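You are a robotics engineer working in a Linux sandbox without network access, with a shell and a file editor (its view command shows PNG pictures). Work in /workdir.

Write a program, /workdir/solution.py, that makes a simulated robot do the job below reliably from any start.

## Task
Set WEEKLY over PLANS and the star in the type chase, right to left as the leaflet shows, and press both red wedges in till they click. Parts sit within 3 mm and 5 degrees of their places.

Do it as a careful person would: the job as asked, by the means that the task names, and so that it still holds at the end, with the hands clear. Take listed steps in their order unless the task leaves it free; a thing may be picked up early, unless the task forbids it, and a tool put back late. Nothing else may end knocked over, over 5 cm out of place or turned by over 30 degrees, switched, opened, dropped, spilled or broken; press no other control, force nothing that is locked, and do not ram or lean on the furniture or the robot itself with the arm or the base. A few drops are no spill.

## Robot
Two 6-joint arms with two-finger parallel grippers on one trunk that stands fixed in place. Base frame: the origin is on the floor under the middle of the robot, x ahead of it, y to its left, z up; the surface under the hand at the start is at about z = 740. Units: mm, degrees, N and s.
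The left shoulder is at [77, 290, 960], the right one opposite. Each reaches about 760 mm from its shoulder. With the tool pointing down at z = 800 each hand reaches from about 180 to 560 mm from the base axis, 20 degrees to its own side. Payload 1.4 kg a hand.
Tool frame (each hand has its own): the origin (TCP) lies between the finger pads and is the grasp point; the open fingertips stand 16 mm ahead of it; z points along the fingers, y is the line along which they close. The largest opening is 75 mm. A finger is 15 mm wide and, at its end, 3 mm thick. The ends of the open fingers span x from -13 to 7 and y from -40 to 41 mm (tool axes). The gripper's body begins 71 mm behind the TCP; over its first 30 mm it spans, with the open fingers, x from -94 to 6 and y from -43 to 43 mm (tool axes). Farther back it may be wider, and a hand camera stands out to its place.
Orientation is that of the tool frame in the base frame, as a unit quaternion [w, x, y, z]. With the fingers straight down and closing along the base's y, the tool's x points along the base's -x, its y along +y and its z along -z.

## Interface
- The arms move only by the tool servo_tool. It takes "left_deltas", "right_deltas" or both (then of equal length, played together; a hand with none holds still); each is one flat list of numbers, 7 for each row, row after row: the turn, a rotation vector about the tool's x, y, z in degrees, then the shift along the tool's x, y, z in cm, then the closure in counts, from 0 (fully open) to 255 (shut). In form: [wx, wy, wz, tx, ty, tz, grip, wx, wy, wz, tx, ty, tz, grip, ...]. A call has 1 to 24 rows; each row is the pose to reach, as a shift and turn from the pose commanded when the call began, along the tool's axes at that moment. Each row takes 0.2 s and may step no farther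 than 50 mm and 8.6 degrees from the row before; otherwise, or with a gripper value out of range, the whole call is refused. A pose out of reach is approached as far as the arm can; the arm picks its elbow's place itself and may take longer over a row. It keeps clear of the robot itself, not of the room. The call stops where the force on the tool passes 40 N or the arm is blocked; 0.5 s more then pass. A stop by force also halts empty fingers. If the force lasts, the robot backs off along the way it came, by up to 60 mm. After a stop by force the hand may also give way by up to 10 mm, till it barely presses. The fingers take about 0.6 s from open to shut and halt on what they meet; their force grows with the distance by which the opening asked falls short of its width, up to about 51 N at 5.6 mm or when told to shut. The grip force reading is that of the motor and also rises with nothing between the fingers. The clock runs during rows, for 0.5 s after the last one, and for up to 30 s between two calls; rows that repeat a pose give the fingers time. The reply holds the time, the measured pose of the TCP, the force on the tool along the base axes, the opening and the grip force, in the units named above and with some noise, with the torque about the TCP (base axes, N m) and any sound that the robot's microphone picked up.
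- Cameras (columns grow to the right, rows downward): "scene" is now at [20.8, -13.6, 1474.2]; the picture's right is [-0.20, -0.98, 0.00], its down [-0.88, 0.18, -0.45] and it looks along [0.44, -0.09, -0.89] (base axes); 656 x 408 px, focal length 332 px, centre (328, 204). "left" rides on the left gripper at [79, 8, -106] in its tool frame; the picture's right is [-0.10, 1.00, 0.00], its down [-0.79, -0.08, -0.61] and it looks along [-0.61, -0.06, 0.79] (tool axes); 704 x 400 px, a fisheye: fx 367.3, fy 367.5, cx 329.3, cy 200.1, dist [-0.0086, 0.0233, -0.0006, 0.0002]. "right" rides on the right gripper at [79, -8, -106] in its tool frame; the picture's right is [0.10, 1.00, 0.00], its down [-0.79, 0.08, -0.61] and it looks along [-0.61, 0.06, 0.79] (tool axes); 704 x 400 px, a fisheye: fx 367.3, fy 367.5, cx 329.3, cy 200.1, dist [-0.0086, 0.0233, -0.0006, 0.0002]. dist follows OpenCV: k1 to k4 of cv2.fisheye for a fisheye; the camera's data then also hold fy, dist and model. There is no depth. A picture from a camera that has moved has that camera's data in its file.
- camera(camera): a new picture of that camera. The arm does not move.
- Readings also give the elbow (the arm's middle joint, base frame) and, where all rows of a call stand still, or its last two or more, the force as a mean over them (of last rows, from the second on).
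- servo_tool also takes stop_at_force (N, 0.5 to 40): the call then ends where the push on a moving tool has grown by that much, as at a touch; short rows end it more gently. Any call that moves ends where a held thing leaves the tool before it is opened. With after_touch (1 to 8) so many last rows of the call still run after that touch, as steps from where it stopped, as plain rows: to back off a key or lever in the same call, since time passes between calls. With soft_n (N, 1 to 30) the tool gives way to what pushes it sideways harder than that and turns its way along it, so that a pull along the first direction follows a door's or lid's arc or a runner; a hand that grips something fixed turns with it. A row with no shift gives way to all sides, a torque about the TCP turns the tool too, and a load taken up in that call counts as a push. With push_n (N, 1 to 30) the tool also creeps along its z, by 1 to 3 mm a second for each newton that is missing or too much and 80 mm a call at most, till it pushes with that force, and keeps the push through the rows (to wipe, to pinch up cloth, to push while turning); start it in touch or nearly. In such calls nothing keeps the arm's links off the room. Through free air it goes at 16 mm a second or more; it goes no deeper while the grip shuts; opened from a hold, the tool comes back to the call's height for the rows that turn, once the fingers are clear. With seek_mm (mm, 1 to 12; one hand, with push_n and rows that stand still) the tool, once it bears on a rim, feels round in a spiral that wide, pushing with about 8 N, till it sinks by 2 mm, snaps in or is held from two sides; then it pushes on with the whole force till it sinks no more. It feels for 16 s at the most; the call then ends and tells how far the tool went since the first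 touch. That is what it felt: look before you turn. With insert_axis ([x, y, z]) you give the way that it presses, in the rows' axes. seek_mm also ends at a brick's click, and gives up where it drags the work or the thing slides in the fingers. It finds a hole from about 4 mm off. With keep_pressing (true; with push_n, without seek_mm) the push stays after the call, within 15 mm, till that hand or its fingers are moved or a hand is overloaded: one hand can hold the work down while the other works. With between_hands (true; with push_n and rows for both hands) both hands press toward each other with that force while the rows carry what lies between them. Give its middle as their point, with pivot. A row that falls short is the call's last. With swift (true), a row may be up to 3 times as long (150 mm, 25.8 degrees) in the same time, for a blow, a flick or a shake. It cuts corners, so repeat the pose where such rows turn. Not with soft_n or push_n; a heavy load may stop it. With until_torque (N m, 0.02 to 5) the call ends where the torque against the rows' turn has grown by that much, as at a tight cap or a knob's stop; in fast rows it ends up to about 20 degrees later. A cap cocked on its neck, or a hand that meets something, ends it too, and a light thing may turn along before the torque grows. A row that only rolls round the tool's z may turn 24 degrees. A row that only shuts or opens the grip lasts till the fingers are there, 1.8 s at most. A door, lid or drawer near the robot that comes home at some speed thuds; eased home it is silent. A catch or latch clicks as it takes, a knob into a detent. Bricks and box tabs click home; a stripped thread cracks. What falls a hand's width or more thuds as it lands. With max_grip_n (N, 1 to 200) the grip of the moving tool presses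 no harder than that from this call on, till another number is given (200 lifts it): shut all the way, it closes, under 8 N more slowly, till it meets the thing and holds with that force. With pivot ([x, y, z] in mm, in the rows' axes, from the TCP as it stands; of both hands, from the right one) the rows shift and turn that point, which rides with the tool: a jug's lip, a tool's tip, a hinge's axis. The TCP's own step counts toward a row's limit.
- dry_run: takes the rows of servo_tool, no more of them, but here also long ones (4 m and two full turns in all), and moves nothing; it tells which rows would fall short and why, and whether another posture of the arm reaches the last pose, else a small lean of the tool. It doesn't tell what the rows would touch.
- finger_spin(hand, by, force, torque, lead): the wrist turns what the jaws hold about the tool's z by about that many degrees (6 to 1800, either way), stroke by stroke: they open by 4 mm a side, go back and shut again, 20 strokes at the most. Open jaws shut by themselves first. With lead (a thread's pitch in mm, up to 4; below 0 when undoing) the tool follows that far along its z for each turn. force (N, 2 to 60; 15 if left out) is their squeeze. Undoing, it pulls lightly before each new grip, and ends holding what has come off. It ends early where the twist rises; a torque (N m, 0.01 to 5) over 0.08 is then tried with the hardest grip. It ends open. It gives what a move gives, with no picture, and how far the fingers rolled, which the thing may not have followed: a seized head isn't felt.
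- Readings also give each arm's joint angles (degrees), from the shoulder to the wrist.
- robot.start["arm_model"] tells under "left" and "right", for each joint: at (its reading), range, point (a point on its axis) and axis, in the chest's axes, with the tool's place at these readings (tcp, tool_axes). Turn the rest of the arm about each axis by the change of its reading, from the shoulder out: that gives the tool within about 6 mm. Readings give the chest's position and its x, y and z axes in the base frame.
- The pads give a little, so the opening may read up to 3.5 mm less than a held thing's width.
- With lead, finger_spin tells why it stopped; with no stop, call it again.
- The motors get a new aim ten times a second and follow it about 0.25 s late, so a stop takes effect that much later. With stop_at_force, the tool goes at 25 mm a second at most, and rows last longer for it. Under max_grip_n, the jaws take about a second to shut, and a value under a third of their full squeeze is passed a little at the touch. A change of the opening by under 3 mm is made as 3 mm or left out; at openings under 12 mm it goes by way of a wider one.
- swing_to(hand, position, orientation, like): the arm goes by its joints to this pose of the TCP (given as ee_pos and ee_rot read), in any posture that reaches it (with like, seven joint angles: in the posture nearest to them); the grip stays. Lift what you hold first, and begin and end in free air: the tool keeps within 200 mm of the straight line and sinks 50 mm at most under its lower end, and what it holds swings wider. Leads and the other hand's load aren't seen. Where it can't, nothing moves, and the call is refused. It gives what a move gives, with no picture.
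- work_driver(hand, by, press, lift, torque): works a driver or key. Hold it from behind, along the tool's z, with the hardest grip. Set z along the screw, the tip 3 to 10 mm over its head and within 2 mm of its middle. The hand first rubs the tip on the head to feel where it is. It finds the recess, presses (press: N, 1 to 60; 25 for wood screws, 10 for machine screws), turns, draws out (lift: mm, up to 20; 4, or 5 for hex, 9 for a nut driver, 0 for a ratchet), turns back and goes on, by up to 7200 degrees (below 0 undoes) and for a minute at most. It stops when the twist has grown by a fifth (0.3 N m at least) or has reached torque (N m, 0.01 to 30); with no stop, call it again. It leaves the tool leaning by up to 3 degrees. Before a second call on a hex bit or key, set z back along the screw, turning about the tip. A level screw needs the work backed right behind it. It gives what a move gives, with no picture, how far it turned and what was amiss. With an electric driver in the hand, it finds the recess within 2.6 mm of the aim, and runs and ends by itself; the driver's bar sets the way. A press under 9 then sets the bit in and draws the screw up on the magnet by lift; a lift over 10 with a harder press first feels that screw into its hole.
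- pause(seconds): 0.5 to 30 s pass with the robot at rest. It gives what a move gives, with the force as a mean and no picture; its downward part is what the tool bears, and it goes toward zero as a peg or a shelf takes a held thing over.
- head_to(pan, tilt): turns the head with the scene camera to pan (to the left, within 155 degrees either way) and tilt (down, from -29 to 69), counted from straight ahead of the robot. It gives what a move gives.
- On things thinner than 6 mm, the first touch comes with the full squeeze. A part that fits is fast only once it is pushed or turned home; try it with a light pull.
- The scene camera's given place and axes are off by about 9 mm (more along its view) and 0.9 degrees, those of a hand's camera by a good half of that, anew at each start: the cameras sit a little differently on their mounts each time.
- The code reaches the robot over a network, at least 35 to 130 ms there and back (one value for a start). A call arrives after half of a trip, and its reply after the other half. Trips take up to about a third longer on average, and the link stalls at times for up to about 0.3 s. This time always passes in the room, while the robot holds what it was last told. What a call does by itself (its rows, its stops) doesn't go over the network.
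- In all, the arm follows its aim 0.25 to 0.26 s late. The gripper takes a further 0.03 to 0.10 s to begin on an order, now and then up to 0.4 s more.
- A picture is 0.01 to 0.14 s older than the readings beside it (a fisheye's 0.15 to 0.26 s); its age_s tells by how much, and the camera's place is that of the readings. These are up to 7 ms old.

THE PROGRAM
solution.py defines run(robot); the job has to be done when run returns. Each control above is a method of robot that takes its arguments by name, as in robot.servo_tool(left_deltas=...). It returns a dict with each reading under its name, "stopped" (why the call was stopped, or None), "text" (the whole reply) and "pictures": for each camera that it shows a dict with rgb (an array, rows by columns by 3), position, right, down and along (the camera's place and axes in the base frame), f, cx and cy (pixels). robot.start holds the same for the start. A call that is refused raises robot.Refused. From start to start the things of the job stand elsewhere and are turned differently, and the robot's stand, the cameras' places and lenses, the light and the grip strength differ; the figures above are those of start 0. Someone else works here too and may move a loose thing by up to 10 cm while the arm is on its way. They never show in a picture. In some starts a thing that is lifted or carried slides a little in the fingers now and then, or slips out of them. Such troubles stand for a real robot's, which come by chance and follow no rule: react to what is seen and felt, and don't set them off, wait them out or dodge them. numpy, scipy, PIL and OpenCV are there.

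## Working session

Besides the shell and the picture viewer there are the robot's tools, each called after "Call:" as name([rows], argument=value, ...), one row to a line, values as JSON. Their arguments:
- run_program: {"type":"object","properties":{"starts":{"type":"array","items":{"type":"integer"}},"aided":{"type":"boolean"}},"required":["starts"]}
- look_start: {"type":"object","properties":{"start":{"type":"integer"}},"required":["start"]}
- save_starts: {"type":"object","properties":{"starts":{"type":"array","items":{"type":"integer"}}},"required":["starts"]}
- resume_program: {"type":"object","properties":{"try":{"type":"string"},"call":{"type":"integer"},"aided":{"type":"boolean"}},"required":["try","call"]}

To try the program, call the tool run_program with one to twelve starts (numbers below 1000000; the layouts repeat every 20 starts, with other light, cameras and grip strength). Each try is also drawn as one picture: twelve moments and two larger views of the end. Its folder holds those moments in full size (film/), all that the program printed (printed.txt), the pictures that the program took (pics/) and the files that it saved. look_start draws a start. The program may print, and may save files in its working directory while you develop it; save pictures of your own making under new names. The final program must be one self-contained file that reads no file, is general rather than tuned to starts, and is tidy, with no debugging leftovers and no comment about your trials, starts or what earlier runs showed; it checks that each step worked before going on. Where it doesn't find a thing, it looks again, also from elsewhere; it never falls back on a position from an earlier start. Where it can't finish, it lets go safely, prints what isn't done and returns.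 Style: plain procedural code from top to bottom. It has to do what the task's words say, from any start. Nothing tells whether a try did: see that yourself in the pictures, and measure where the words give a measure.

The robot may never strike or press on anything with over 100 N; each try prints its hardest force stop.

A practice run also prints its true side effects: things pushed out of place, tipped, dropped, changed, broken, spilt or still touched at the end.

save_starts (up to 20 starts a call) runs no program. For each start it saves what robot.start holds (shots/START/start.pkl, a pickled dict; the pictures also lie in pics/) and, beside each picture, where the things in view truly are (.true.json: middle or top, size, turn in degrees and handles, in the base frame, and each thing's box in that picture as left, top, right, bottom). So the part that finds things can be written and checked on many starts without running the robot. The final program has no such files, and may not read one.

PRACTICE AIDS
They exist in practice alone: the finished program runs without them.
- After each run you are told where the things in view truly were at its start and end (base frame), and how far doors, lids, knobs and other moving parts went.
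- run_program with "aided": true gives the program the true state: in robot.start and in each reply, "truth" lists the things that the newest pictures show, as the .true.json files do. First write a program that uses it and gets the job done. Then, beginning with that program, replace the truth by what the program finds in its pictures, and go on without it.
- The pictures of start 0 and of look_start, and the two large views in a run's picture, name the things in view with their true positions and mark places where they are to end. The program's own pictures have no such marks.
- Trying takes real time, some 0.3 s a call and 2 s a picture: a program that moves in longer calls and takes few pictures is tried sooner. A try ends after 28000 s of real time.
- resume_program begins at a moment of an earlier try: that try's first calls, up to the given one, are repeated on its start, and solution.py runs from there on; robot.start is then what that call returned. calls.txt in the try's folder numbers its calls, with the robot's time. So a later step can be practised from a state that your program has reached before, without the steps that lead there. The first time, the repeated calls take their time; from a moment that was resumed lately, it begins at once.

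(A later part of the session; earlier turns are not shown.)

View /workdir/v/a.png

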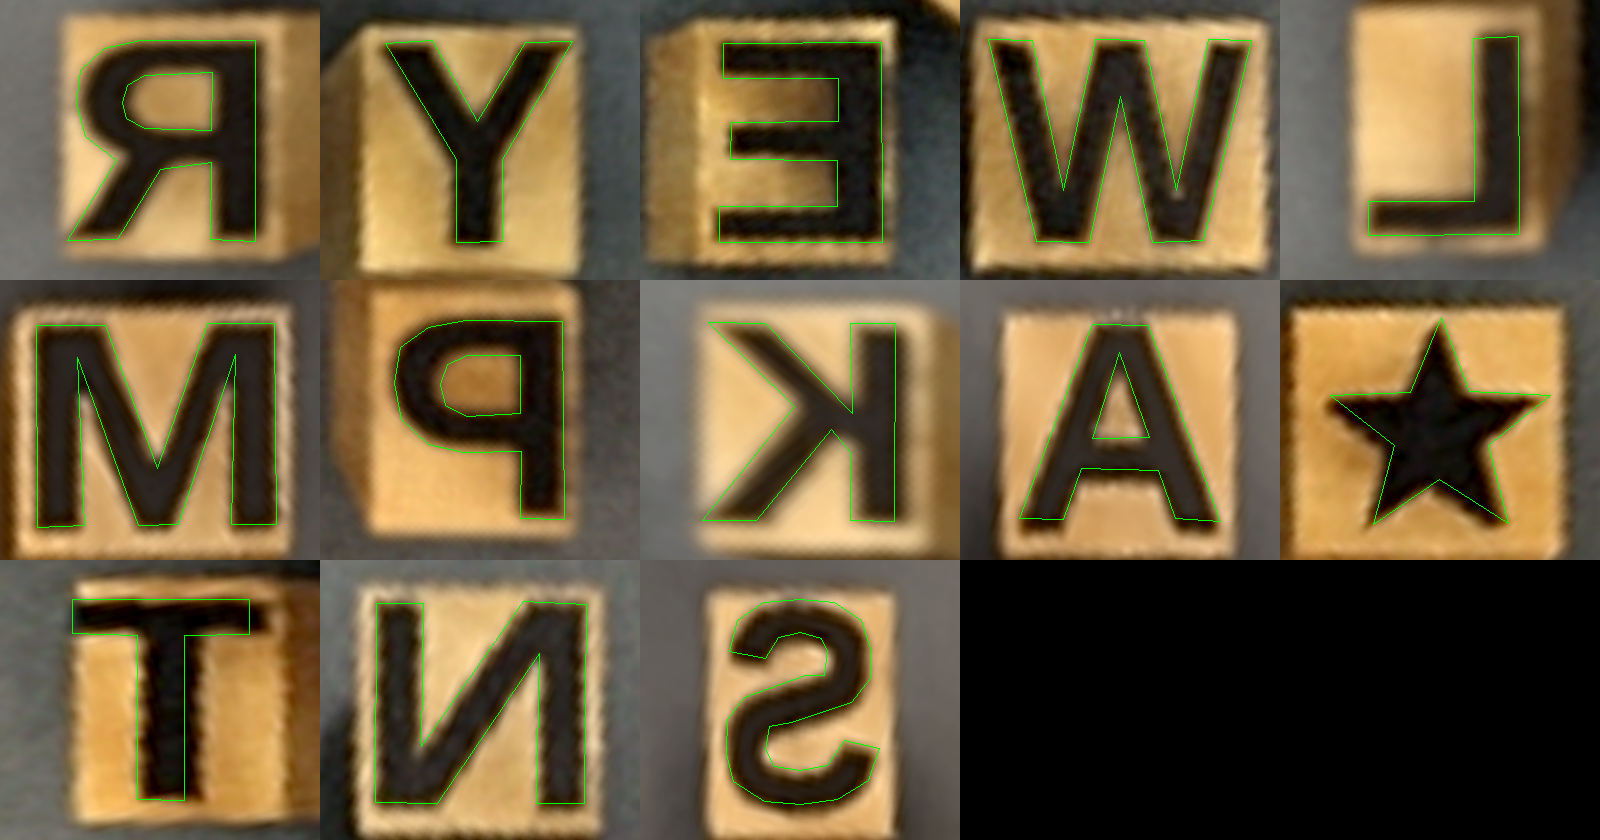

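```bash
cd /workdir; ls; ls dev runs; cat dev/kin.py; cat dev/xlib.py
```

```text
dev
pics
runs
shots
solution.py
start0
v
dev:
a.txt
b.txt
blk.py
cal.pkl
cam.py
chasefits.pkl
e1.py
e2.py
e3.py
fing.pkl
gly.pkl
gly0.py
kin.py
lay.py
m1.py
m10.py
m11.py
m12.py
m13.py
m14.py
m15.py
m16.py
m17.py
m2.py
m3.py
m4.py
m5.py
m6.py
m7.py
m8.py
m9.py
obs.pkl
tops.pkl
trk.py
xlib.py

runs:
002_start1
003_start1
004_start1
005_start1
006_start10
006_start14
006_start18
006_start3
006_start7
import numpy as np, cv2, pickle, time
from scipy.spatial.transform import Rotation as Rot
from scipy.optimize import least_squares
np.set_printoptions(precision=2,suppress=True,linewidth=170)
def qR(q): return Rot.from_quat([q[1],q[2],q[3],q[0]]).as_matrix()
def T(R,p):
    M=np.eye(4); M[:3,:3]=R; M[:3,3]=p; return M
def Tv(v): return T(Rot.from_rotvec(v[:3],degrees=True).as_matrix(),v[3:6])
def vT(M): return np.r_[Rot.from_matrix(M[:3,:3]).as_rotvec(degrees=True),M[:3,3]]
inv=np.linalg.inv
def ap(M,P): return np.asarray(P,float)@M[:3,:3].T+M[:3,3]
def rot(ax,deg):
    c,s=np.cos(np.radians(deg)),np.sin(np.radians(deg)); i,j=(ax+1)%3,(ax+2)%3
    M=np.eye(4); M[i,i]=M[j,j]=c; M[j,i]=s; M[i,j]=-s; return M
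def sh(x,y,z):
    M=np.eye(4); M[:3,3]=x,y,z; return M
SIDE={'left':1,'right':-1}
FLIP=np.diag([-1.,1,-1,1])
def frames(h,a):
    F=[sh(60,300*SIDE[h],960)@rot(2,a[0])]
    F.append(F[-1]@sh(20,0,0)@rot(1,a[1]))
    F.append(F[-1]@sh(0,0,264)@rot(1,a[2]))
    F.append(F[-1]@sh(245,0,60)@rot(1,a[3]))
    F.append(F[-1]@sh(0,0,-74)@rot(0,a[4]))
    F.append(F[-1]@rot(2,a[5]))
    F.append(F[-1]@sh(-44,0,-166.3)@FLIP)
    return F
def fk(h,a): return frames(h,a)[-1]
def ik(h,M):
    W=M@FLIP@sh(44,0,166.3); w=W[:3,3]-[60,300*SIDE[h],960]
    a1=np.degrees(np.arctan2(w[1],w[0]))
    R=(rot(2,-a1)@W)[:3,:3]
    pitch=np.degrees(np.arctan2(R[0,2],R[2,2])); a5=np.degrees(np.arcsin(np.clip(-R[1,2],-1,1))); a6=np.degrees(np.arctan2(R[1,0],R[1,1]))
    r=np.hypot(w[0],w[1])-20+74*np.sin(np.radians(pitch)); z=w[2]+74*np.cos(np.radians(pitch))
    l2=np.hypot(245,60); c=(r*r+z*z-264**2-l2**2)/(2*264*l2)
    if abs(c)>1: return None
    e=np.arccos(c); a2=np.degrees(np.arctan2(r,z)-np.arctan2(l2*np.sin(e),264+l2*np.cos(e)))
    a3=np.degrees(e-np.arctan2(245,60))
    return np.array([a1,a2,a3,pitch-a2-a3,a5,a6])
def readq(h,r):
    q=r[h+'_joint angles']; s=SIDE[h]
    return np.array([-s*q[0],q[1],q[3]-90,q[4]-90,s*(q[5]-90),s*q[6]])
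def readT(h,r): return T(qR(r[h+'_ee_rot']),r[h+'_ee_pos'])
def down(p,yaw,lean=0): return sh(*p)@rot(2,yaw)@FLIP@rot(1,lean)
def fineq(h,r):
    a0=readq(h,r); M=readT(h,r); M[:3,3]-=np.array(r['chest position'])*0
    def f(a):
        v=vT(inv(M)@fk(h,a)); return np.r_[(a-a0)/.05,v[:3]/.06,v[3:]/.1]
    return least_squares(f,a0).x
def camT(p): return T(Rot.from_matrix(np.c_[p['right'],p['down'],p['along']]).as_matrix(),p['position'])
def proj(p,Pc):
    x,y,z=Pc[...,0],Pc[...,1],Pc[...,2]
    if 'dist' not in p: return np.stack([p['f']*x/z+p['cx'],p['f']*y/z+p['cy']],-1)
    r=np.hypot(x,y)+1e-9; t=np.arctan2(r,z); k=p['dist']; t2=t*t
    s=t*(1+t2*(k[0]+t2*(k[1]+t2*(k[2]+t2*k[3]))))/r
    return np.stack([p['f']*x*s+p['cx'],p['fy']*y*s+p['cy']],-1)
def rect(p,Mco,x0,x1,y0,y1,z,s):
    xs=np.arange(x0,x1,1/s); ys=np.arange(y1,y0,-1/s)
    X,Y=np.meshgrid(xs,ys); uv=proj(p,ap(Mco,np.stack([X,Y,0*X+z],-1))).astype(np.float32)
    return cv2.remap(p['rgb'],uv[...,0],uv[...,1],cv2.INTER_CUBIC)
def gam(im,g=.6): return np.clip(255*(im/255.)**g,0,255).astype(np.uint8)
LOG=[]
class S: pass
def init(robot):
    S.robot=robot; S.last=robot.start; S.grip={'left':0,'right':0}
    S.cmd={h:readT(h,robot.start) for h in SIDE}
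    LOG.append(('start',None,robot.start,dict(S.cmd)))
def call(name,**kw):
    r=getattr(S.robot,name)(**kw)
    if 'left_ee_pos' in r: S.last=r
    LOG.append((name,kw,r,dict(S.cmd))); return r
def play(paths,**kw):
    args={}
    for h,Ms in paths.items():
        rows=[]
        for M in Ms:
            v=vT(inv(S.cmd[h])@M); rows+=[*v[:3],*(v[3:]/10),S.grip[h]]
        args[h+'_deltas']=[float(x) for x in rows]; S.cmd[h]=Ms[-1]
    return call('servo_tool',**args,**kw)
def line(A,B,n):
    w=Rot.from_matrix(A[:3,:3].T@B[:3,:3]).as_rotvec()
    return [T(A[:3,:3]@Rot.from_rotvec(w*i/n).as_matrix(),A[:3,3]+(B[:3,3]-A[:3,3])*i/n) for i in range(1,n+1)]
def move(goals,hold=0,step=40,**kw):
    n=1
    for h,M in goals.items():
        v=vT(inv(S.cmd[h])@M); n=max(n,int(np.ceil(max(np.linalg.norm(v[3:])/step,np.linalg.norm(v[:3])/8))))
    P={h:line(S.cmd[h],M,n)+[M]*hold for h,M in goals.items()}
    for i in range(0,n+hold,24): r=play({h:p[i:i+24] for h,p in P.items()},**kw)
    return r
def shot(c): return call('camera',camera=c)
def save(): pickle.dump(LOG,open('log.pkl','wb'))
def jmove(h,a,hold=3,via=None):
    a0=ik(h,S.cmd[h]); P=[]
    for b in ([] if via is None else via)+[a]:
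        n=1
        while True:
            Ms=[fk(h,a0+(b-a0)*i/n) for i in range(n+1)]
            d=np.array([vT(inv(A)@B) for A,B in zip(Ms,Ms[1:])])
            if np.linalg.norm(d[:,:3],axis=1).max()<8.2 and np.linalg.norm(d[:,3:],axis=1).max()<45: break
            n+=1
        P+=Ms[1:]; a0=b
    P+=[P[-1]]*hold
    for i in range(0,len(P),12): r=play({h:P[i:i+12]})
    if r['stopped'] or np.abs(readq(h,r)-a).max()>4: print('ODD',r['stopped'],a,readq(h,r)-a,r['text'][:200])
    return r
def okq(a): return a is not None and a[2]>-60 and a[2]<78 and -170<a[3]<-12 and abs(a[5])<112 and abs(a[4])<60 and -60<a[1]<100
```

```bash
cd /workdir; cat dev/trk.py; cat dev/blk.py; cat dev/lay.py; cat dev/e3.py
```

```text
from kin import *
def views(path):
    L=pickle.load(open(path,'rb')); out=[]; last=None
    for e in L:
        r=e[2]
        if 'left_ee_pos' in r: last=r
        for c,p in r['pictures'].items():
            if c!='scene': out.append(dict(h=c,pic=p,r=last,truth=r.get('truth'),cmd=e[3][c] if len(e)>3 else None))
    return out
def seg(a,b,z,step,trim=.8):
    a,b=np.array(a,float),np.array(b,float); L=np.linalg.norm(b-a); d=(b-a)/L
    if L<2*trim+.3: t=np.array([L/2])
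    else: n=max(1,int(round((L-2*trim)/step))); t=trim+(np.arange(n)+.5)*(L-2*trim)/n
    return np.c_[a+t[:,None]*d,np.full(len(t),z)],np.tile([d[1],-d[0],0],(len(t),1))
def box(x0,x1,y0,y1): return [(x0,y0),(x1,y0),(x1,y1),(x0,y1)]
def prep(pic):
    if 'img' not in pic:
        pic['img']=cv2.GaussianBlur(((pic['rgb'].astype(np.float32)+4)/120)**2.2,(0,0),.7)
    return pic['img']
def search(pic,M,P,N,W,reach):
    """W: colour weights; the feature falls along N. Zero weights: any strong step."""
    img=prep(pic); Pc=ap(M,P); u=proj(pic,Pc)
    tang=np.cross(N,[0,0,1.]) if N.shape[1]==3 else N[:,3:]
    t=proj(pic,ap(M,P+.2*tang))-u; t/=np.linalg.norm(t,axis=1,keepdims=True)+1e-9
    n=np.c_[t[:,1],-t[:,0]]; n*=np.sign(((proj(pic,ap(M,P+.2*N[:,:3]))-u)*n).sum(1))[:,None]
    s=np.arange(-reach-1.5,reach+1.6,.5)
    prof=0
    for k in (-1,0,1):
        g=(u[:,None]+s[None,:,None]*n[:,None]+k*t[:,None]).astype(np.float32)
        prof=prof+cv2.remap(img,g[...,0],g[...,1],cv2.INTER_LINEAR,borderMode=cv2.BORDER_REPLICATE)/3
    d=prof[:,:-2]-prof[:,2:]; s=s[1:-1]
    lum=d.mean(2); chroma=np.linalg.norm(d-lum[...,None],axis=2)
    g=np.where(W.any(1)[:,None],(d*W[:,None]).sum(2),np.hypot(lum,1.5*chroma))
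    lev=prof.mean(2); lev=cv2.blur(lev,(9,1))[:,1:-1]; gain=2.5/(lev+.01)**.77
    peak=(g[:,1:-1]>=g[:,:-2])&(g[:,1:-1]>g[:,2:])
    sc=np.where(peak,(g*gain)[:,1:-1],0)*np.exp(-.5*(s[1:-1]/(.7*reach))**2)
    k=sc.argmax(1)+1; i=np.arange(len(P)); a,b,c=g[i,k-1],g[i,k],g[i,k+1]
    off=s[k]+.25*(a-c)/np.minimum(a-2*b+c,-1e-6)
    h,w=img.shape[:2]
    ok=(sc.max(1)>0)&(u[:,0]>4)&(u[:,0]<w-5)&(u[:,1]>4)&(u[:,1]<h-5)&(Pc[:,2]>20)
    return u,n,np.where(ok,off,0),np.where(ok,b*gain[i,k],0)
def fit(pic,M0,model,sig,reaches,mask=None,weak=.25):
    v=np.zeros(6); sig=np.array(sig,float)
    for reach in reaches:
        M=M0@Tv(v); P,N,W,I=model(M)
        u,n,off,st=search(pic,M,P,N,W,reach)
        w0=np.clip((st-weak)/weak/2,0,1)
        if mask is not None:
            ui=np.clip(np.round(u).astype(int),0,[mask.shape[1]-1,mask.shape[0]-1]); w0=w0*~mask[ui[:,1],ui[:,0]]
        J=np.stack([((proj(pic,ap(M0@Tv(v+.05*e),P))-u)*n).sum(1)/.05 for e in np.eye(6)],1)
        dv=np.zeros(6)
        for k in range(8):
            r=off-J@dv; c=max(.5,reach*.6*.7**k); w=w0/(1+(r/c)**2)**2
            A=(J.T*w)@J+np.diag(1/sig**2); dv=np.linalg.solve(A,(J.T*w)@off-v/sig**2)
        v=v+dv
    return dict(M=M0@Tv(v),A=A,r=off-J@dv,w=w,w0=w0,I=I,u=u,n=n,off=off,st=st,P=P,N=N)
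GEO=dict(ox=89.1,oy=52,cx=75.35,ci=13.4,co=38.7,rx0=-87.3,rx1=-76.6,ry0=16.8,ry1=35.3,tip=24.1,hb=36.3,hw=6.05,sw=2,tail=66.3,depth=10)
LUM=np.array([1,1,1.])/3; RED=np.array([.8,-.5,-.3]); ANY=np.zeros(3)
def chase_model(M,g=GEO):
    eye=inv(M)[:3,3]; out=[]
    def add(a,b,z,w,name,step=3):
        P,N=seg(a,b,z,step); out.append((P,N,np.tile(w,(len(P),1)),[name]*len(P)))
    def poly(pts): return zip(pts,pts[1:]+pts[:1])
    for i,(a,b) in enumerate(poly(box(-g['ox'],g['ox'],-g['oy'],g['oy']))):
        P,N=seg(a,b,0,200); f=(eye-P[0])@N[0]
        if f<-3: add(a,b,0,ANY,f'out{i}s')
        elif f>25: add(a,b,0,LUM,f'out{i}f')
    for sy in (1,-1):
        y0,y1=sorted((sy*g['ci'],sy*g['co']))
        for i,(a,b) in enumerate(poly(box(-g['cx'],g['cx'],y0,y1)[::-1])):
            P,N=seg(a,b,0,200)
            if (eye-P[0])@N[0]>.17*eye[2]: add(a,b,0,LUM,f'ch{sy}_{i}')
        y0,y1=sorted((sy*g['ry0'],sy*g['ry1']))
        for i,(a,b) in enumerate(poly(box(g['rx0'],g['rx1'],y0,y1))): add(a,b,0,RED,f'red{sy}_{i}',1.5)
    A=[(g['tip'],0),(g['hb'],-g['hw']),(g['hb'],-g['sw']),(g['tail'],-g['sw']),(g['tail'],g['sw']),(g['hb'],g['sw']),(g['hb'],g['hw'])]
    for i,(a,b) in enumerate(poly(A)): add(a,b,0,np.array([.6,.4,0]),f'arr{i}',1.5)
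    return [np.concatenate(x) for x in zip(*out)]
def finger_mask(pic):
    g=cv2.GaussianBlur(pic['rgb'],(0,0),1.5).max(2)
    m=np.zeros(g.shape,np.uint8)
    return m
def draw(pic,f,s=2):
    im=cv2.resize(gam(pic['rgb']),None,fx=s,fy=s,interpolation=cv2.INTER_CUBIC)
    for u,w in zip(f['u'],f['w']):
        if abs(u).max()<2000: cv2.circle(im,tuple(int(x) for x in (u+.5)*s),1,(0,255,0) if w>.3 else (255,0,255),-1)
    return im
from trk import *
def lay_out(loops,step=1.2):
    """index pairs and fractions of the sample points"""
    A=[];B=[];F=[];o=0
    for p in loops:
        for i in range(len(p)):
            j=(i+1)%len(p); L=np.linalg.norm(p[j]-p[i]); tr=.7
            n=max(1,int(round((L-2*tr)/step))); t=np.array([.5]) if L<2.5 else (tr+(np.arange(n)+.5)*(L-2*tr)/n)/L
            A+=[o+i]*len(t); B+=[o+j]*len(t); F+=list(t)
        o+=len(p)
    return np.array(A),np.array(B),np.array(F)
BOXE=[(a,s1,s2) for a in range(3) for s1 in(-1,1) for s2 in(-1,1)]
def block_model(M,VX,lo,w,h,d=24,sil=True):
    eye=inv(M)[:3,3]; A,B,F=lo; D=VX[B]-VX[A]; P2=VX[A]+F[:,None]*D; D=D/np.linalg.norm(D,axis=1,keepdims=True)
    N=np.c_[D[:,1],-D[:,0],0*F,D,0*F]; P=np.c_[P2,0*F]
    f=((eye-P)*N[:,:3]).sum(1); P[f>0,2]=-h
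    W=np.tile([.6,.4,0],(len(P),1))*-1.; I=np.zeros(len(P),int); out=[(P,N,W,I)]
    if sil:
        c=np.array([0,0,-(23+h)/2]); half=np.array([w/2,d/2,(23-h)/2]); e=eye-c; E=np.eye(3)
        for a,s1,s2 in BOXE:
            i,j=(a+1)%3,(a+2)%3; f1=s1*e[i]>half[i]; f2=s2*e[j]>half[j]
            if f1==f2: continue
            t=np.linspace(-.85,.85,10)[:,None]; p=c+E[i]*s1*half[i]+E[j]*s2*half[j]+t*half[a]*E[a]
            n=(E[i]*s1+E[j]*s2)/1.414; n=np.cross(np.cross(eye-p[0],E[a]),[1,1,1])*0+np.cross(eye-p[0],E[a]); n/=np.linalg.norm(n); n*=np.sign(n@(p[0]-c))
            out.append((p,np.tile(np.r_[n,E[a]],(10,1)),np.zeros((10,3)),np.full(10,1 if p[0,2]>-h-.01 else 2)))
    return [np.concatenate(x) for x in zip(*out)]
import json
def layout(s):
    T={}
    for c in ['scene','left','right']:
        for t in json.load(open(f'/workdir/shots/{s}/pics/000_{c}.true.json'))['things']:
            T[(t['name'],tuple(t['centre']))]=t
    out=[]
    for t in T.values():
        n=t['name'].replace('letter ','').replace(' type block','').replace('locking ','').replace('type ','')
        out.append((n.upper() if len(n)==1 else n,t['centre'],t['yaw']))
    return out
def run(robot):
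    init(robot)
    try:
        tr={}
        for t in robot.start['truth']: tr[(t['name'],tuple(t['centre']))]=t
        ch=[t for t in tr.values() if t['name']=='type chase'][0]; c=np.array(ch['centre'])+[0,0,10]
        rng=np.random.default_rng(int(c[0]*7+abs(c[1])))
        park={h:ik(h,down([230,470*SIDE[h],920],30*SIDE[h])) for h in SIDE}
        for h in SIDE: jmove(h,park[h])
        shot('scene')
        def sample(h,tgt,dist,zmin):
            for k in range(5000):
                M=down([0,0,0],rng.uniform(-180,180),rng.uniform(-25,15))@rot(0,rng.uniform(-10,10))
                d=rng.uniform(*dist); th=np.radians(rng.uniform(17,34))
                M[:3,3]=tgt-M[:3,:3]@np.array([79-d*np.sin(th),rng.uniform(-30,30),-106+d*np.cos(th)])
                a=ik(h,M)
                B=ap(M,[[-94,43,-71],[-94,-43,-71],[-94,43,-200],[-94,-43,-200],[100,0,-90],[0,0,16]])
                if okq(a) and B[:,2].min()>zmin and (B[:,0]<c[0]+105+.35*(B[:,2]-740)).all(): return a
        def go(h,a):
            a0=ik(h,S.cmd[h]); low=min(fk(h,a0+(a-a0)*t)[2,3] for t in np.linspace(0,1,9))
            via=None
            if low<795:
                m=(a+a0)/2; m[1]-=(800-low)/4; via=[m]
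            jmove(h,a,via=via); call('pause',seconds=.5); shot(h)
        for h in SIDE:
            jmove(h,ik(h,down([c[0]+20,c[1]+120*SIDE[h],860],-30*SIDE[h])))
            for g in (0,85,170,255,0):
                S.grip[h]=g; play({h:[S.cmd[h]]*5}); shot(h)
            for i in range(12):
                a=sample(h,c,(170,290),800)
                if a is not None: go(h,a)
            mine=[t for t in tr.values() if 'chase' not in t['name'] and 'tray' not in t['name'] and t['centre'][1]*SIDE[h]>0]
            for t in mine:
                for k in range(4 if t['tilt'] else 1):
                    a=sample(h,np.array(t['centre']),(165,230),795)
                    if a is not None: go(h,a)
                    else: print('none',t)
            M=S.cmd[h].copy(); M[2,3]+=30
            if okq(ik(h,M)): jmove(h,ik(h,M))
            jmove(h,park[h])
    finally:
        save()
```

```bash
cd /workdir; cat dev/m14.py; echo ------; cat dev/m17.py; echo -----; cat dev/m12.py; echo ----; cat dev/m13.py; cat shots/0/pics/000_scene.true.json | head -c 1500
```

```text
from trk import *
def ray(p,u):
    m=np.array([(u[0]-p['cx'])/p['f'],(u[1]-p['cy'])/p['fy']]); td=np.linalg.norm(m); t=td; k=p['dist']
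    for i in range(8): t=td/(1+t*t*(k[0]+t*t*(k[1]+t*t*(k[2]+t*t*k[3]))))
    return np.r_[m/td*np.sin(t),np.cos(t)]
V7=views('../runs/006_start7/log.pkl')
v=V7[26]; X=inv(readT('right',v['r']))@camT(v['pic'])@sh(-2.5,3.2,2.1); print(X)
px=[(80,325,85),(110,264,100),(201,182,130),(231,144,147),(238,145,147),(239.5,168,153),(220,327,150),(220,327,85),(315,336,85),(330,343,85),(331,377,85),
    (422,377,150),(425.5,183,153),(431,160,147),(436,160,147),(461,200,130),(557,295,100),(571,320,85)]
side=np.array([-1]*11+[1]*7)
VX=np.array([ap(X,ray(v['pic'],p[:2])*p[2]/np.cos(np.arctan(abs(p[0]-329)/367))) for p in px]); VX[:,1]-=side*37.5
edges=[(0,1),(1,2),(2,3),(3,4),(4,5),(5,6),(7,8),(9,10),(11,12),(12,13),(13,14),(14,15),(15,16),(16,17)]
def fmodel(VX,w):
    w,h=w
    Q=VX+np.outer(side,[0,w/2,0]); P=[];N=[];I=[]
    for k,(a,b) in enumerate(edges):
        n={(3,4):2,(13,14):2,(4,5):6,(12,13):6,(9,10):6,(16,17):8}.get((a,b),16)
        t=(np.arange(n)+.5)/n; t=.5+(t-.5)*(.6 if n==2 else .85)
        if (a,b)==(5,6): t=t*.8
        if (a,b)==(11,12): t=1-t*.7
        d=Q[b]-Q[a]; d=d/np.linalg.norm(d); p=Q[a]+t[:,None]*(Q[b]-Q[a])
        nn=np.cross(p-[79,0,-106],d); nn/=np.linalg.norm(nn,axis=1,keepdims=True)
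        P.append(p); N.append(np.c_[-nn,np.tile(d,(n,1))]); I+=[k]*n
    m=np.array([1,-SIDE[h],1]); P=np.vstack(P)*m; return P,np.vstack(N)*np.r_[m,m],np.tile(-LUM,(len(P),1)),np.array(I)
G=[]
for s in (7,10,3,14):
    V=views(f'../runs/006_start{s}/log.pkl')
    for h in SIDE:
        E=[v for v in V if v['h']==h]; G.append((s,h,E[:4]+E[6:12:2]))
for s in range(20):
    if s in (7,10,3,14): continue
    d=pickle.load(open(f'../shots/{s}/start.pkl','rb'))
    for h in SIDE: G.append((s,h,[dict(h=h,pic=d['pictures'][h],r=d)]))
def G0(g): v=g[2][0]; return inv(camT(v['pic']))@readT(v['h'],v['r'])
def wid(v): return v['r'][v['h']+'_width'],v['h']
dl=np.zeros((len(G),6)); sig=np.array([.3]*3+[3.]*3); V0=VX.copy()
def initpose(gi):
    g=G[gi]; v=g[2][0]; M0=G0(g); best=None
    for dx in (-5,0,5):
      for dy in (-5,0,5):
        f=fit(v['pic'],M0@sh(dx,dy,0),lambda M:fmodel(VX,wid(v)),[.1,.1,.1,5,5,5],[14,8,4,3])
        if best is None or f['w'].sum()>best['w'].sum(): best=f
    dl[gi]=vT(best['M']@inv(M0))
for stage in range(3):
  use=[1] if stage==0 else range(len(G))
  if stage==0: dl[1]=[0,0,0,2.5,-3.2,-2.1]
  else:
    for gi in use: initpose(gi)
  for reach in ([14,10,8,6,4,3] if stage==0 else [6,5,4,3,3,2,2,2]):
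    nv=VX.size; n=nv+6*len(G); H=np.zeros((n,n)); b=np.zeros(n); tot=[]
    for gi in use:
      g=G[gi]
      for v in g[2]:
        M=Tv(dl[gi])@G0(g); P,N,W,I=fmodel(VX,wid(v)); u,nn,off,st=search(v['pic'],M,P,N,W,reach)
        w=np.clip((st-.25)/.5,0,1)/(1+(off/(reach*.4))**2)**2/.3**2/4
        J=np.zeros((len(P),n))
        for j in range(nv):
            V2=VX.copy(); V2.flat[j]+=.01; J[:,j]=((proj(v['pic'],ap(M,fmodel(V2,wid(v))[0]))-u)*nn).sum(1)/.01
        for j in range(6): J[:,nv+6*gi+j]=((proj(v['pic'],ap(Tv(dl[gi]+.01*np.eye(6)[j])@G0(g),P))-u)*nn).sum(1)/.01
        H+=(J.T*w)@J; b+=(J.T*w)@off; tot.append([np.sum(w*off**2),w.sum(),len(w)])
    pr=np.r_[np.full(nv,1/25.**2),np.tile(1/sig**2,len(G))]; damp=np.r_[np.full(nv,1/3.**2),np.zeros(6*len(G))]
    dx=np.linalg.solve(H+np.diag(pr+damp),b-pr*np.r_[(VX-V0).ravel(),dl.ravel()])
    VX=VX+dx[:nv].reshape(-1,3); dl+=dx[nv:].reshape(-1,6); t=np.sum(tot,0); print(reach,round(np.sqrt(t[0]/t[1]),2),round(t[1]*.36/t[2],2),end=' | ')
print(); print(VX); print('mean',dl.mean(0),'sd',dl.std(0)); print(-dl[:8])
pickle.dump((VX,dl,[(g[0],g[1]) for g in G]),open('fing.pkl','wb'))
ims=[]
for gi,k in ((0,1),(0,3),(1,3),(3,2),(9,0),(20,0)):
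    v=G[gi][2][k]; f=fit(v['pic'],Tv(dl[gi])@G0(G[gi]),lambda M:fmodel(VX,wid(v)),[1e-3]*6,[2]); ims.append(draw(v['pic'],f,1)[120:,40:640])
cv2.imwrite('../v/a.png',np.vstack([np.hstack(ims[:3]),np.hstack(ims[3:])])[:,:,::-1])
------
from blk import *
from gly0 import *
import sys
tops=pickle.load(open('tops.pkl','rb')); VV={s:views(f'../runs/006_start{s}/log.pkl') for s in (7,10,3,14)}
RES={}; OBS=[]; ims=[]
def template(loops,s=4):
    im=np.zeros((28*s,34*s),np.uint8); cv2.fillPoly(im,[np.round(np.c_[p[:,0]+17,14-p[:,1]]*s*16).astype(np.int32) for p in loops],255,cv2.LINE_AA,4); return im
for n,L in tops.items():
    loops=G0[n]; VX=np.vstack(loops); V0=VX.copy(); lo=lay_out(loops); w=Wd[n]; h=2.; d=24.; E=[]
    tp=-cv2.GaussianBlur(template(loops).astype(np.float32),(0,0),2)[8:-8,(17*4-w*2):(17*4+w*2)]
    for sc,s,i,M,_ in L:
        pic=VV[s][i]['pic']; im=np.log(rect(pic,M,-45,45,-45,45,-1,4)[...,0].astype(np.float32)+15)
        c=cv2.matchTemplate(im,tp,cv2.TM_CCOEFF_NORMED); y,x=np.unravel_index(c.argmax(),c.shape)
        if c.max()<.6: continue
        M=M@sh((x+w*2)/4-45,45-(y+48)/4,0)
        f=fit(pic,M,lambda M:block_model(M,VX,lo,w,h,sil=False),[.5,.5,2,10,10,10],[4,3,3])
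        E.append([pic,M,vT(inv(M)@f['M']),s,i])
    sig=np.array([.7,.7,2,20,20,20]); nv=VX.size+2
    for reach in (3,3,2.5,2,2,2,1.5,1.5):
        Hh=np.zeros((nv,nv)); b=np.zeros(nv); tot=[]
        for e in E:
            pic,M0,v=e[:3]; f=fit(pic,M0@Tv(v),lambda M:block_model(M,VX,lo,w,h),[.05,.05,2,10,10,10],[reach]); M=f['M']; e[2]=v=vT(inv(M0)@M)
            P,N,W,I=block_model(M,VX,lo,w,h); u,nn,off,st=search(pic,M,P,N,W,reach); ww=np.clip((st-.25)/.5,0,1)/(1+(off/(reach*.4))**2)**2/.3**2/2
            def dP(P2): return ((proj(pic,ap(M,P2))-u)*nn).sum(1)/1e-4 if len(P2)==len(P) else np.zeros(len(P))
            Jp=np.stack([dP(ap(Tv(1e-4*x),P)) for x in np.eye(6)],1); Jg=np.zeros((len(P),nv))
            for j in range(VX.size):
                V2=VX.copy(); V2.flat[j]+=1e-4; Jg[:,j]=dP(block_model(M,V2,lo,w,h)[0])
            Jg[:,-2]=dP(block_model(M,VX,lo,w+1e-4,h)[0]); Jg[:,-1]=dP(block_model(M,VX,lo,w,h+1e-4)[0]); Jg[abs(Jg)>50]=0
            App=(Jp.T*ww)@Jp+np.diag(1/sig**2); Apg=(Jp.T*ww)@Jg; S=np.linalg.solve(App,Apg)
            Hh+=(Jg.T*ww)@Jg-Apg.T@S; b+=(Jg.T*ww)@off-S.T@((Jp.T*ww)@off); tot.append([np.sum(ww*off**2),ww.sum(),len(ww)]); e[5:]=[ww.sum()*.18/len(ww)]
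        pr=np.r_[np.full(VX.size,1/.7**2),1/.3**2,1/.5**2]
        dx=np.linalg.solve(Hh+np.diag(pr),b-pr*np.r_[(VX-V0).ravel(),w-Wd[n],h-2]); VX=VX+dx[:-2].reshape(-1,2); w+=dx[-2]; h+=dx[-1]
    t=np.sum(tot,0); print(n,len(E),'rms %.2f inl %.2f w %.2f h %.2f'%(np.sqrt(t[0]/t[1]),t[1]*.18/t[2],w,h),VX.min(0),VX.max(0))
    RES[n]=np.split(VX,np.cumsum([len(p) for p in loops])[:-1]); OBS+=[(n,e[3],e[4],e[1]@Tv(e[2]),e[5]) for e in E]
    e=max(E,key=lambda e:e[5]); M=e[1]@Tv(e[2]); im=cv2.normalize(gam(rect(e[0],M,-16,16,-14,14,0,10),.8),None,0,255,cv2.NORM_MINMAX)
    cv2.polylines(im,[np.round(np.c_[p[:,0]+16,14-p[:,1]]*10).astype(np.int32) for p in RES[n]],True,(0,255,0)); ims.append(im)
pickle.dump((RES,OBS),open('gly.pkl','wb'))
while len(ims)%5: ims.append(ims[0]*0)
cv2.imwrite('../v/a.png',np.vstack([np.hstack(ims[i:i+5]) for i in range(0,len(ims),5)])[:,:,::-1])
-----
from kin import *
D=pickle.load(open('obs.pkl','rb'))
def torque(h,a):
    F=frames(h,a); pts=[(1,[0,0,132],1.5),(2,[120,0,50],1.0),(3,[10,0,-50],.45),(4,[0,0,-20],.4),(6,[-35,0,-95],.8)]
    t=np.zeros(6); ax=[2,1,1,1,0,2]
    for j in range(6):
        for k,p,m in pts:
            if k>=j: t[j]+=np.cross(ap(F[k],p)-F[j][:3,3],[0,0,-9.81*m])@F[j][:3,ax[j]]/1000
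    return t
for d in D: d['t']=torque(d['h'],d['a']); d['L']=np.linalg.cholesky(d['A']).T; d['cov']=inv(d['A'])*.3**2
print('sd meas',np.median([np.sqrt(np.diag(d['cov'])) for d in D],0))
def run(mode,verbose=False):
  allr=[]
  for s in (7,10,3,14):
    E=[d for d in D if d['s']==s]
    def res(x,raw=False):
        R=[]; C=E[0]['C']@Tv([0,0,x[0],x[1],x[2],0])
        for d in E:
            y=x[3:33] if d['h']=='left' else x[33:63]
            a=d['a']+y[:6]
            if 'f' in mode: a=a+y[12:18]*d['t']
            if 'b' in mode: a=a+y[18:24]*np.tanh(d['t']/.05)
            if 'e' in mode: a=a+y[24:30]*np.clip(d['e'],-1,1)
            M=inv(fk(d['h'],a)@d['X']@Tv(y[6:12]))@C
            v=vT(inv(d['M'])@M); R.append(v if raw else np.linalg.solve(np.linalg.cholesky(d['cov']+np.diag([.05]*3+[.2]*3)**2),v))
        if raw: return np.array(R)
        pr=np.r_[[3]*6,[.5]*3,[4]*3,[1]*18]
        return np.r_[np.ravel(R),x[:3]/.3,x[3:33]/pr,x[33:]/pr]
    x=np.zeros(63); n=6*len(E)
    for it in range(4):
        r0=res(x); J=np.stack([(res(x+1e-3*e)-r0)/1e-3 for e in np.eye(63)],1); dx=0*x
        for k in range(10):
            rr=r0+J@dx; w=np.ones(len(rr)); q=(rr[:n].reshape(-1,6)**2).mean(1)
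            if k: w[:n]=np.repeat(1/(1+q/max(4,2*np.median(q))),6)
            dx=-np.linalg.solve((J.T*w)@J,(J.T*w)@r0)
        x=x+dx
    r=res(x,True); allr.append(r)
    if verbose:
      for y in (x[3:33],x[33:]): print(s,'off',y[:6],'X',y[6:12],'\n     flex',y[12:18],'bl',y[18:24],'e',y[24:30])
  r=np.vstack(allr); print(mode,'rms',np.sqrt((r**2).mean(0)),'med',np.median(abs(r),0))
import sys
for m in sys.argv[1:]: run(m,m in('fbe',))
----
from trk import *
V=views('../runs/006_start7/log.pkl')
ims=[]
for i in (26,27,28,29):
    v=V[i]; print(v['h'],v['r'][v['h']+'_width'])
    im=cv2.resize(gam(v['pic']['rgb'],.45)[130:400,40:600],None,fx=3 if i==26 else 1,fy=3 if i==26 else 1,interpolation=cv2.INTER_CUBIC); ims.append(im)
a=ims[0]
for x in range(50,600,50): cv2.putText(a,str(x),((x-40)*3,14),0,.5,(255,0,0)); cv2.line(a,((x-40)*3+1,0),((x-40)*3+1,20),(255,0,0))
for y in range(150,400,25): cv2.putText(a,str(y),(0,(y-130)*3),0,.5,(255,0,0)); cv2.line(a,(0,(y-130)*3+1),(20,(y-130)*3+1),(255,0,0))
cv2.imwrite('../v/a.png',np.vstack([a,np.hstack(ims[1:])])[:,:,::-1])
{"time_s": 0.0, "things": [{"name": "type chase", "centre": [412.0, -48.0, 750.0], "size": [178.0, 104.0, 20.0], "yaw": -42.0, "tilt": 0, "foot_top_z": [740.0, 760.0], "box": [269, 159, 345, 237]}, {"name": "letter w type block", "centre": [539.0, 335.0, 758.0], "size": [29.0, 24.0, 23.0], "yaw": 117.0, "tilt": 0, "foot_top_z": [746.0, 769.0]}, {"name": "letter e type block", "centre": [409.0, -375.0, 758.0], "size": [20.0, 24.0, 23.0], "yaw": -176.0, "tilt": 0, "foot_top_z": [746.0, 769.0], "box": [430, 169, 444, 182]}, {"name": "letter e type block", "centre": [440.0, 332.0, 758.0], "size": [20.0, 24.0, 23.0], "yaw": -119.0, "tilt": 0, "foot_top_z": [746.0, 769.0], "box": [140, 202, 152, 216]}, {"name":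 "letter k type block", "centre": [366.0, -456.0, 758.0], "size": [22.0, 24.0, 23.0], "yaw": 9.0, "tilt": 0, "foot_top_z": [746.0, 769.0], "box": [466, 178, 482, 192]}, {"name": "letter l type block", "centre": [385.0, -334.0, 758.0], "size": [18.0, 24.0, 23.0], "yaw": 100.0, "tilt": 0, "foot_top_z": [746.0, 769.0], "box": [418, 179, 431, 193]}, {"name": "letter y type block", "centre": [333.0, 221.0, 758.0], "size": [22.0, 24.0, 23.0], "yaw": -103.0, "tilt": 0, "foot_top_z": [746.0, 769.0], "box": [189, 237, 203, 250]}, {"name": "letter p type block", "centre": [500.0, 161.0, 758.0], "size": [20.0, 24.0, 23.0], "yaw": -67.0, "tilt": 0, "foot_top_z": [746.0, 769.0]}, {"name": "letter l type block", "centre": [486.0, -333.0, 758.0], "size": [18.0, 24.0, 23.0], "yaw": -128.0, "
```

View /workdir/start0/pics/000_scene.png

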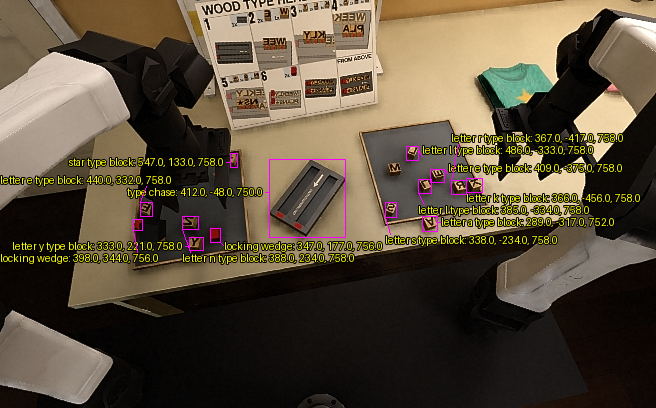

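View /workdir/start0/pics/000_left.png

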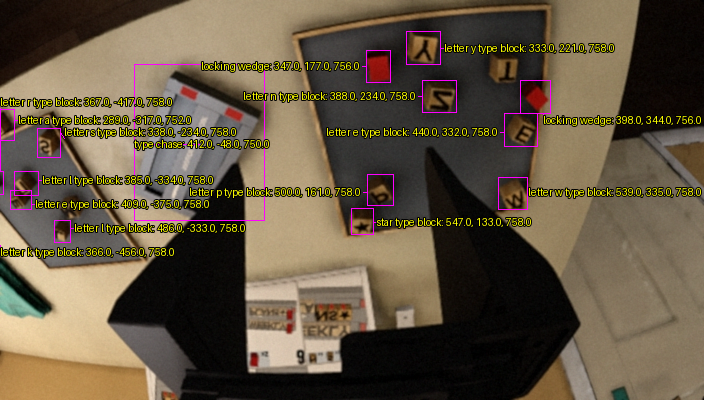

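```bash
cd /workdir/dev; export OMP_NUM_THREADS=1 OPENBLAS_NUM_THREADS=1; cat m11.py | head -40; cat m16.py | head -40; python3 -c "
import pickle
D=pickle.load(open('obs.pkl','rb')); print(len(D),D[0].keys())
R,O=pickle.load(open('gly.pkl','rb')); print(len(O),O[0])
"
```

```text
from trk import *
from lay import *
F=pickle.load(open('chasefits.pkl','rb')); D=[]
for s in (7,10,3,14):
    V=views(f'../runs/006_start{s}/log.pkl'); c=[x for x in layout(s) if x[0]=='chase'][0]; C=sh(*c[1])@sh(0,0,10)@rot(2,c[2])
    for (s2,i),(M,w,A) in F.items():
        if s2!=s: continue
        v=V[i]; f=fit(v['pic'],M,chase_model,[30]*3+[100]*3,[4,3,2,2]); h=v['h']
        a=fineq(h,v['r']); X=inv(readT(h,v['r']))@camT(v['pic'])
        if f['w'].sum()>130: D.append(dict(s=s,i=i,h=h,M=f['M'],A=f['A'],a=a,X=X,C=C,e=ik(h,v['cmd'])-a,w=f['w'].sum()))
pickle.dump(D,open('obs.pkl','wb')); print(len(D))
from trk import *
from lay import *
cal=pickle.load(open('cal.pkl','rb'))
Wd=dict(W=29,E=20,K=22,L=18,Y=22,P=20,A=23,N=24,S=18,star=27,M=27,R=22,T=21)
out={}
for s in (7,10,3,14):
    V=views(f'../runs/006_start{s}/log.pkl'); TR={}
    for v in V:
        for t in v['truth'] or []: TR[t['name'],tuple(t['centre'])]=t
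    for i,v in enumerate(V):
        h=v['h']; x,X=cal[s,h]; C=fk(h,readq(h,v['r'])+x)@X
        for t in TR.values():
            n=t['name'].replace('letter ','').replace(' type block','').replace('locking ',''); n=n.upper() if len(n)==1 else n
            if n not in Wd or t['tilt']: continue
            B=sh(*t['centre'][:2],t['foot_top_z'][1])@rot(2,t['yaw']); M=inv(C)@B; u=proj(v['pic'],M[:3,3]); eye=inv(M)[:3,3]
            d=np.linalg.norm(eye)
            if 40<u[0]<660 and 35<u[1]<(140 if n!='R' else 200) and d<(300 if n!='R' else 400) and eye[2]/d>.7:
                im=rect(v['pic'],M,-36,36,-36,36,0,4).astype(np.float32)
                wood=cv2.GaussianBlur(im[...,0]-im[...,2],(0,0),1.5); R=cv2.GaussianBlur(im[...,0],(0,0),1)
                w=Wd[n]*2; k=np.zeros((2*56,2*w+16),np.float32); k[8:-8,8:-8]=-.3; k[8:14,8:-8]=1; k[-14:-8,8:-8]=1; k[8:-8,8:14]=1; k[8:-8,-14:-8]=1
                sc=cv2.matchTemplate(wood,k,cv2.TM_CCOEFF_NORMED); y,x0=np.unravel_index(sc.argmax(),sc.shape)
                M=M@sh((x0+w+8)/4-36,36-(y+56)/4,0)
                out.setdefault(n,[]).append((float(sc.max())*eye[2]/d*(200/d)**.5,s,i,M,rect(v['pic'],M,-16,16,-14,14,0,12)))
rows=[]
for n in out: out[n].sort(key=lambda x:-x[0])
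pickle.dump(out,open('tops.pkl','wb')); print({k:len(v) for k,v in out.items()})
for n,L in out.items():
    im=cv2.normalize(gam(L[0][4],.8),None,0,255,cv2.NORM_MINMAX)
    for x in range(-15,16,5): cv2.line(im,((x+16)*12,0),((x+16)*12,335),(0,120,255) if x else (255,0,0),1)
    for y in range(-10,11,5): cv2.line(im,(0,(14-y)*12),(384,(14-y)*12),(0,120,255) if y else (255,0,0),1)
    rows.append(im)
while len(rows)%5: rows.append(rows[0]*0)
cv2.imwrite('../v/a.png',np.vstack([np.hstack(rows[i:i+5]) for i in range(0,len(rows),5)])[:,:,::-1])
97 dict_keys(['s', 'i', 'h', 'M', 'A', 'a', 'X', 'C', 'e', 'w'])
147 ('R', 14, 50, array([[-4.72660536e-01, -8.76519505e-01, -9.11349291e-02,
         7.72188510e+01],
       [-7.05644254e-01,  3.14498898e-01,  6.34946163e-01,
        -3.77203269e+01],
       [-5.27880861e-01,  3.64422833e-01, -7.67162170e-01,
         1.67001015e+02],
       [ 0.00000000e+00,  0.00000000e+00,  0.00000000e+00,
         1.00000000e+00]]), np.float64(0.6854767509174351))
```

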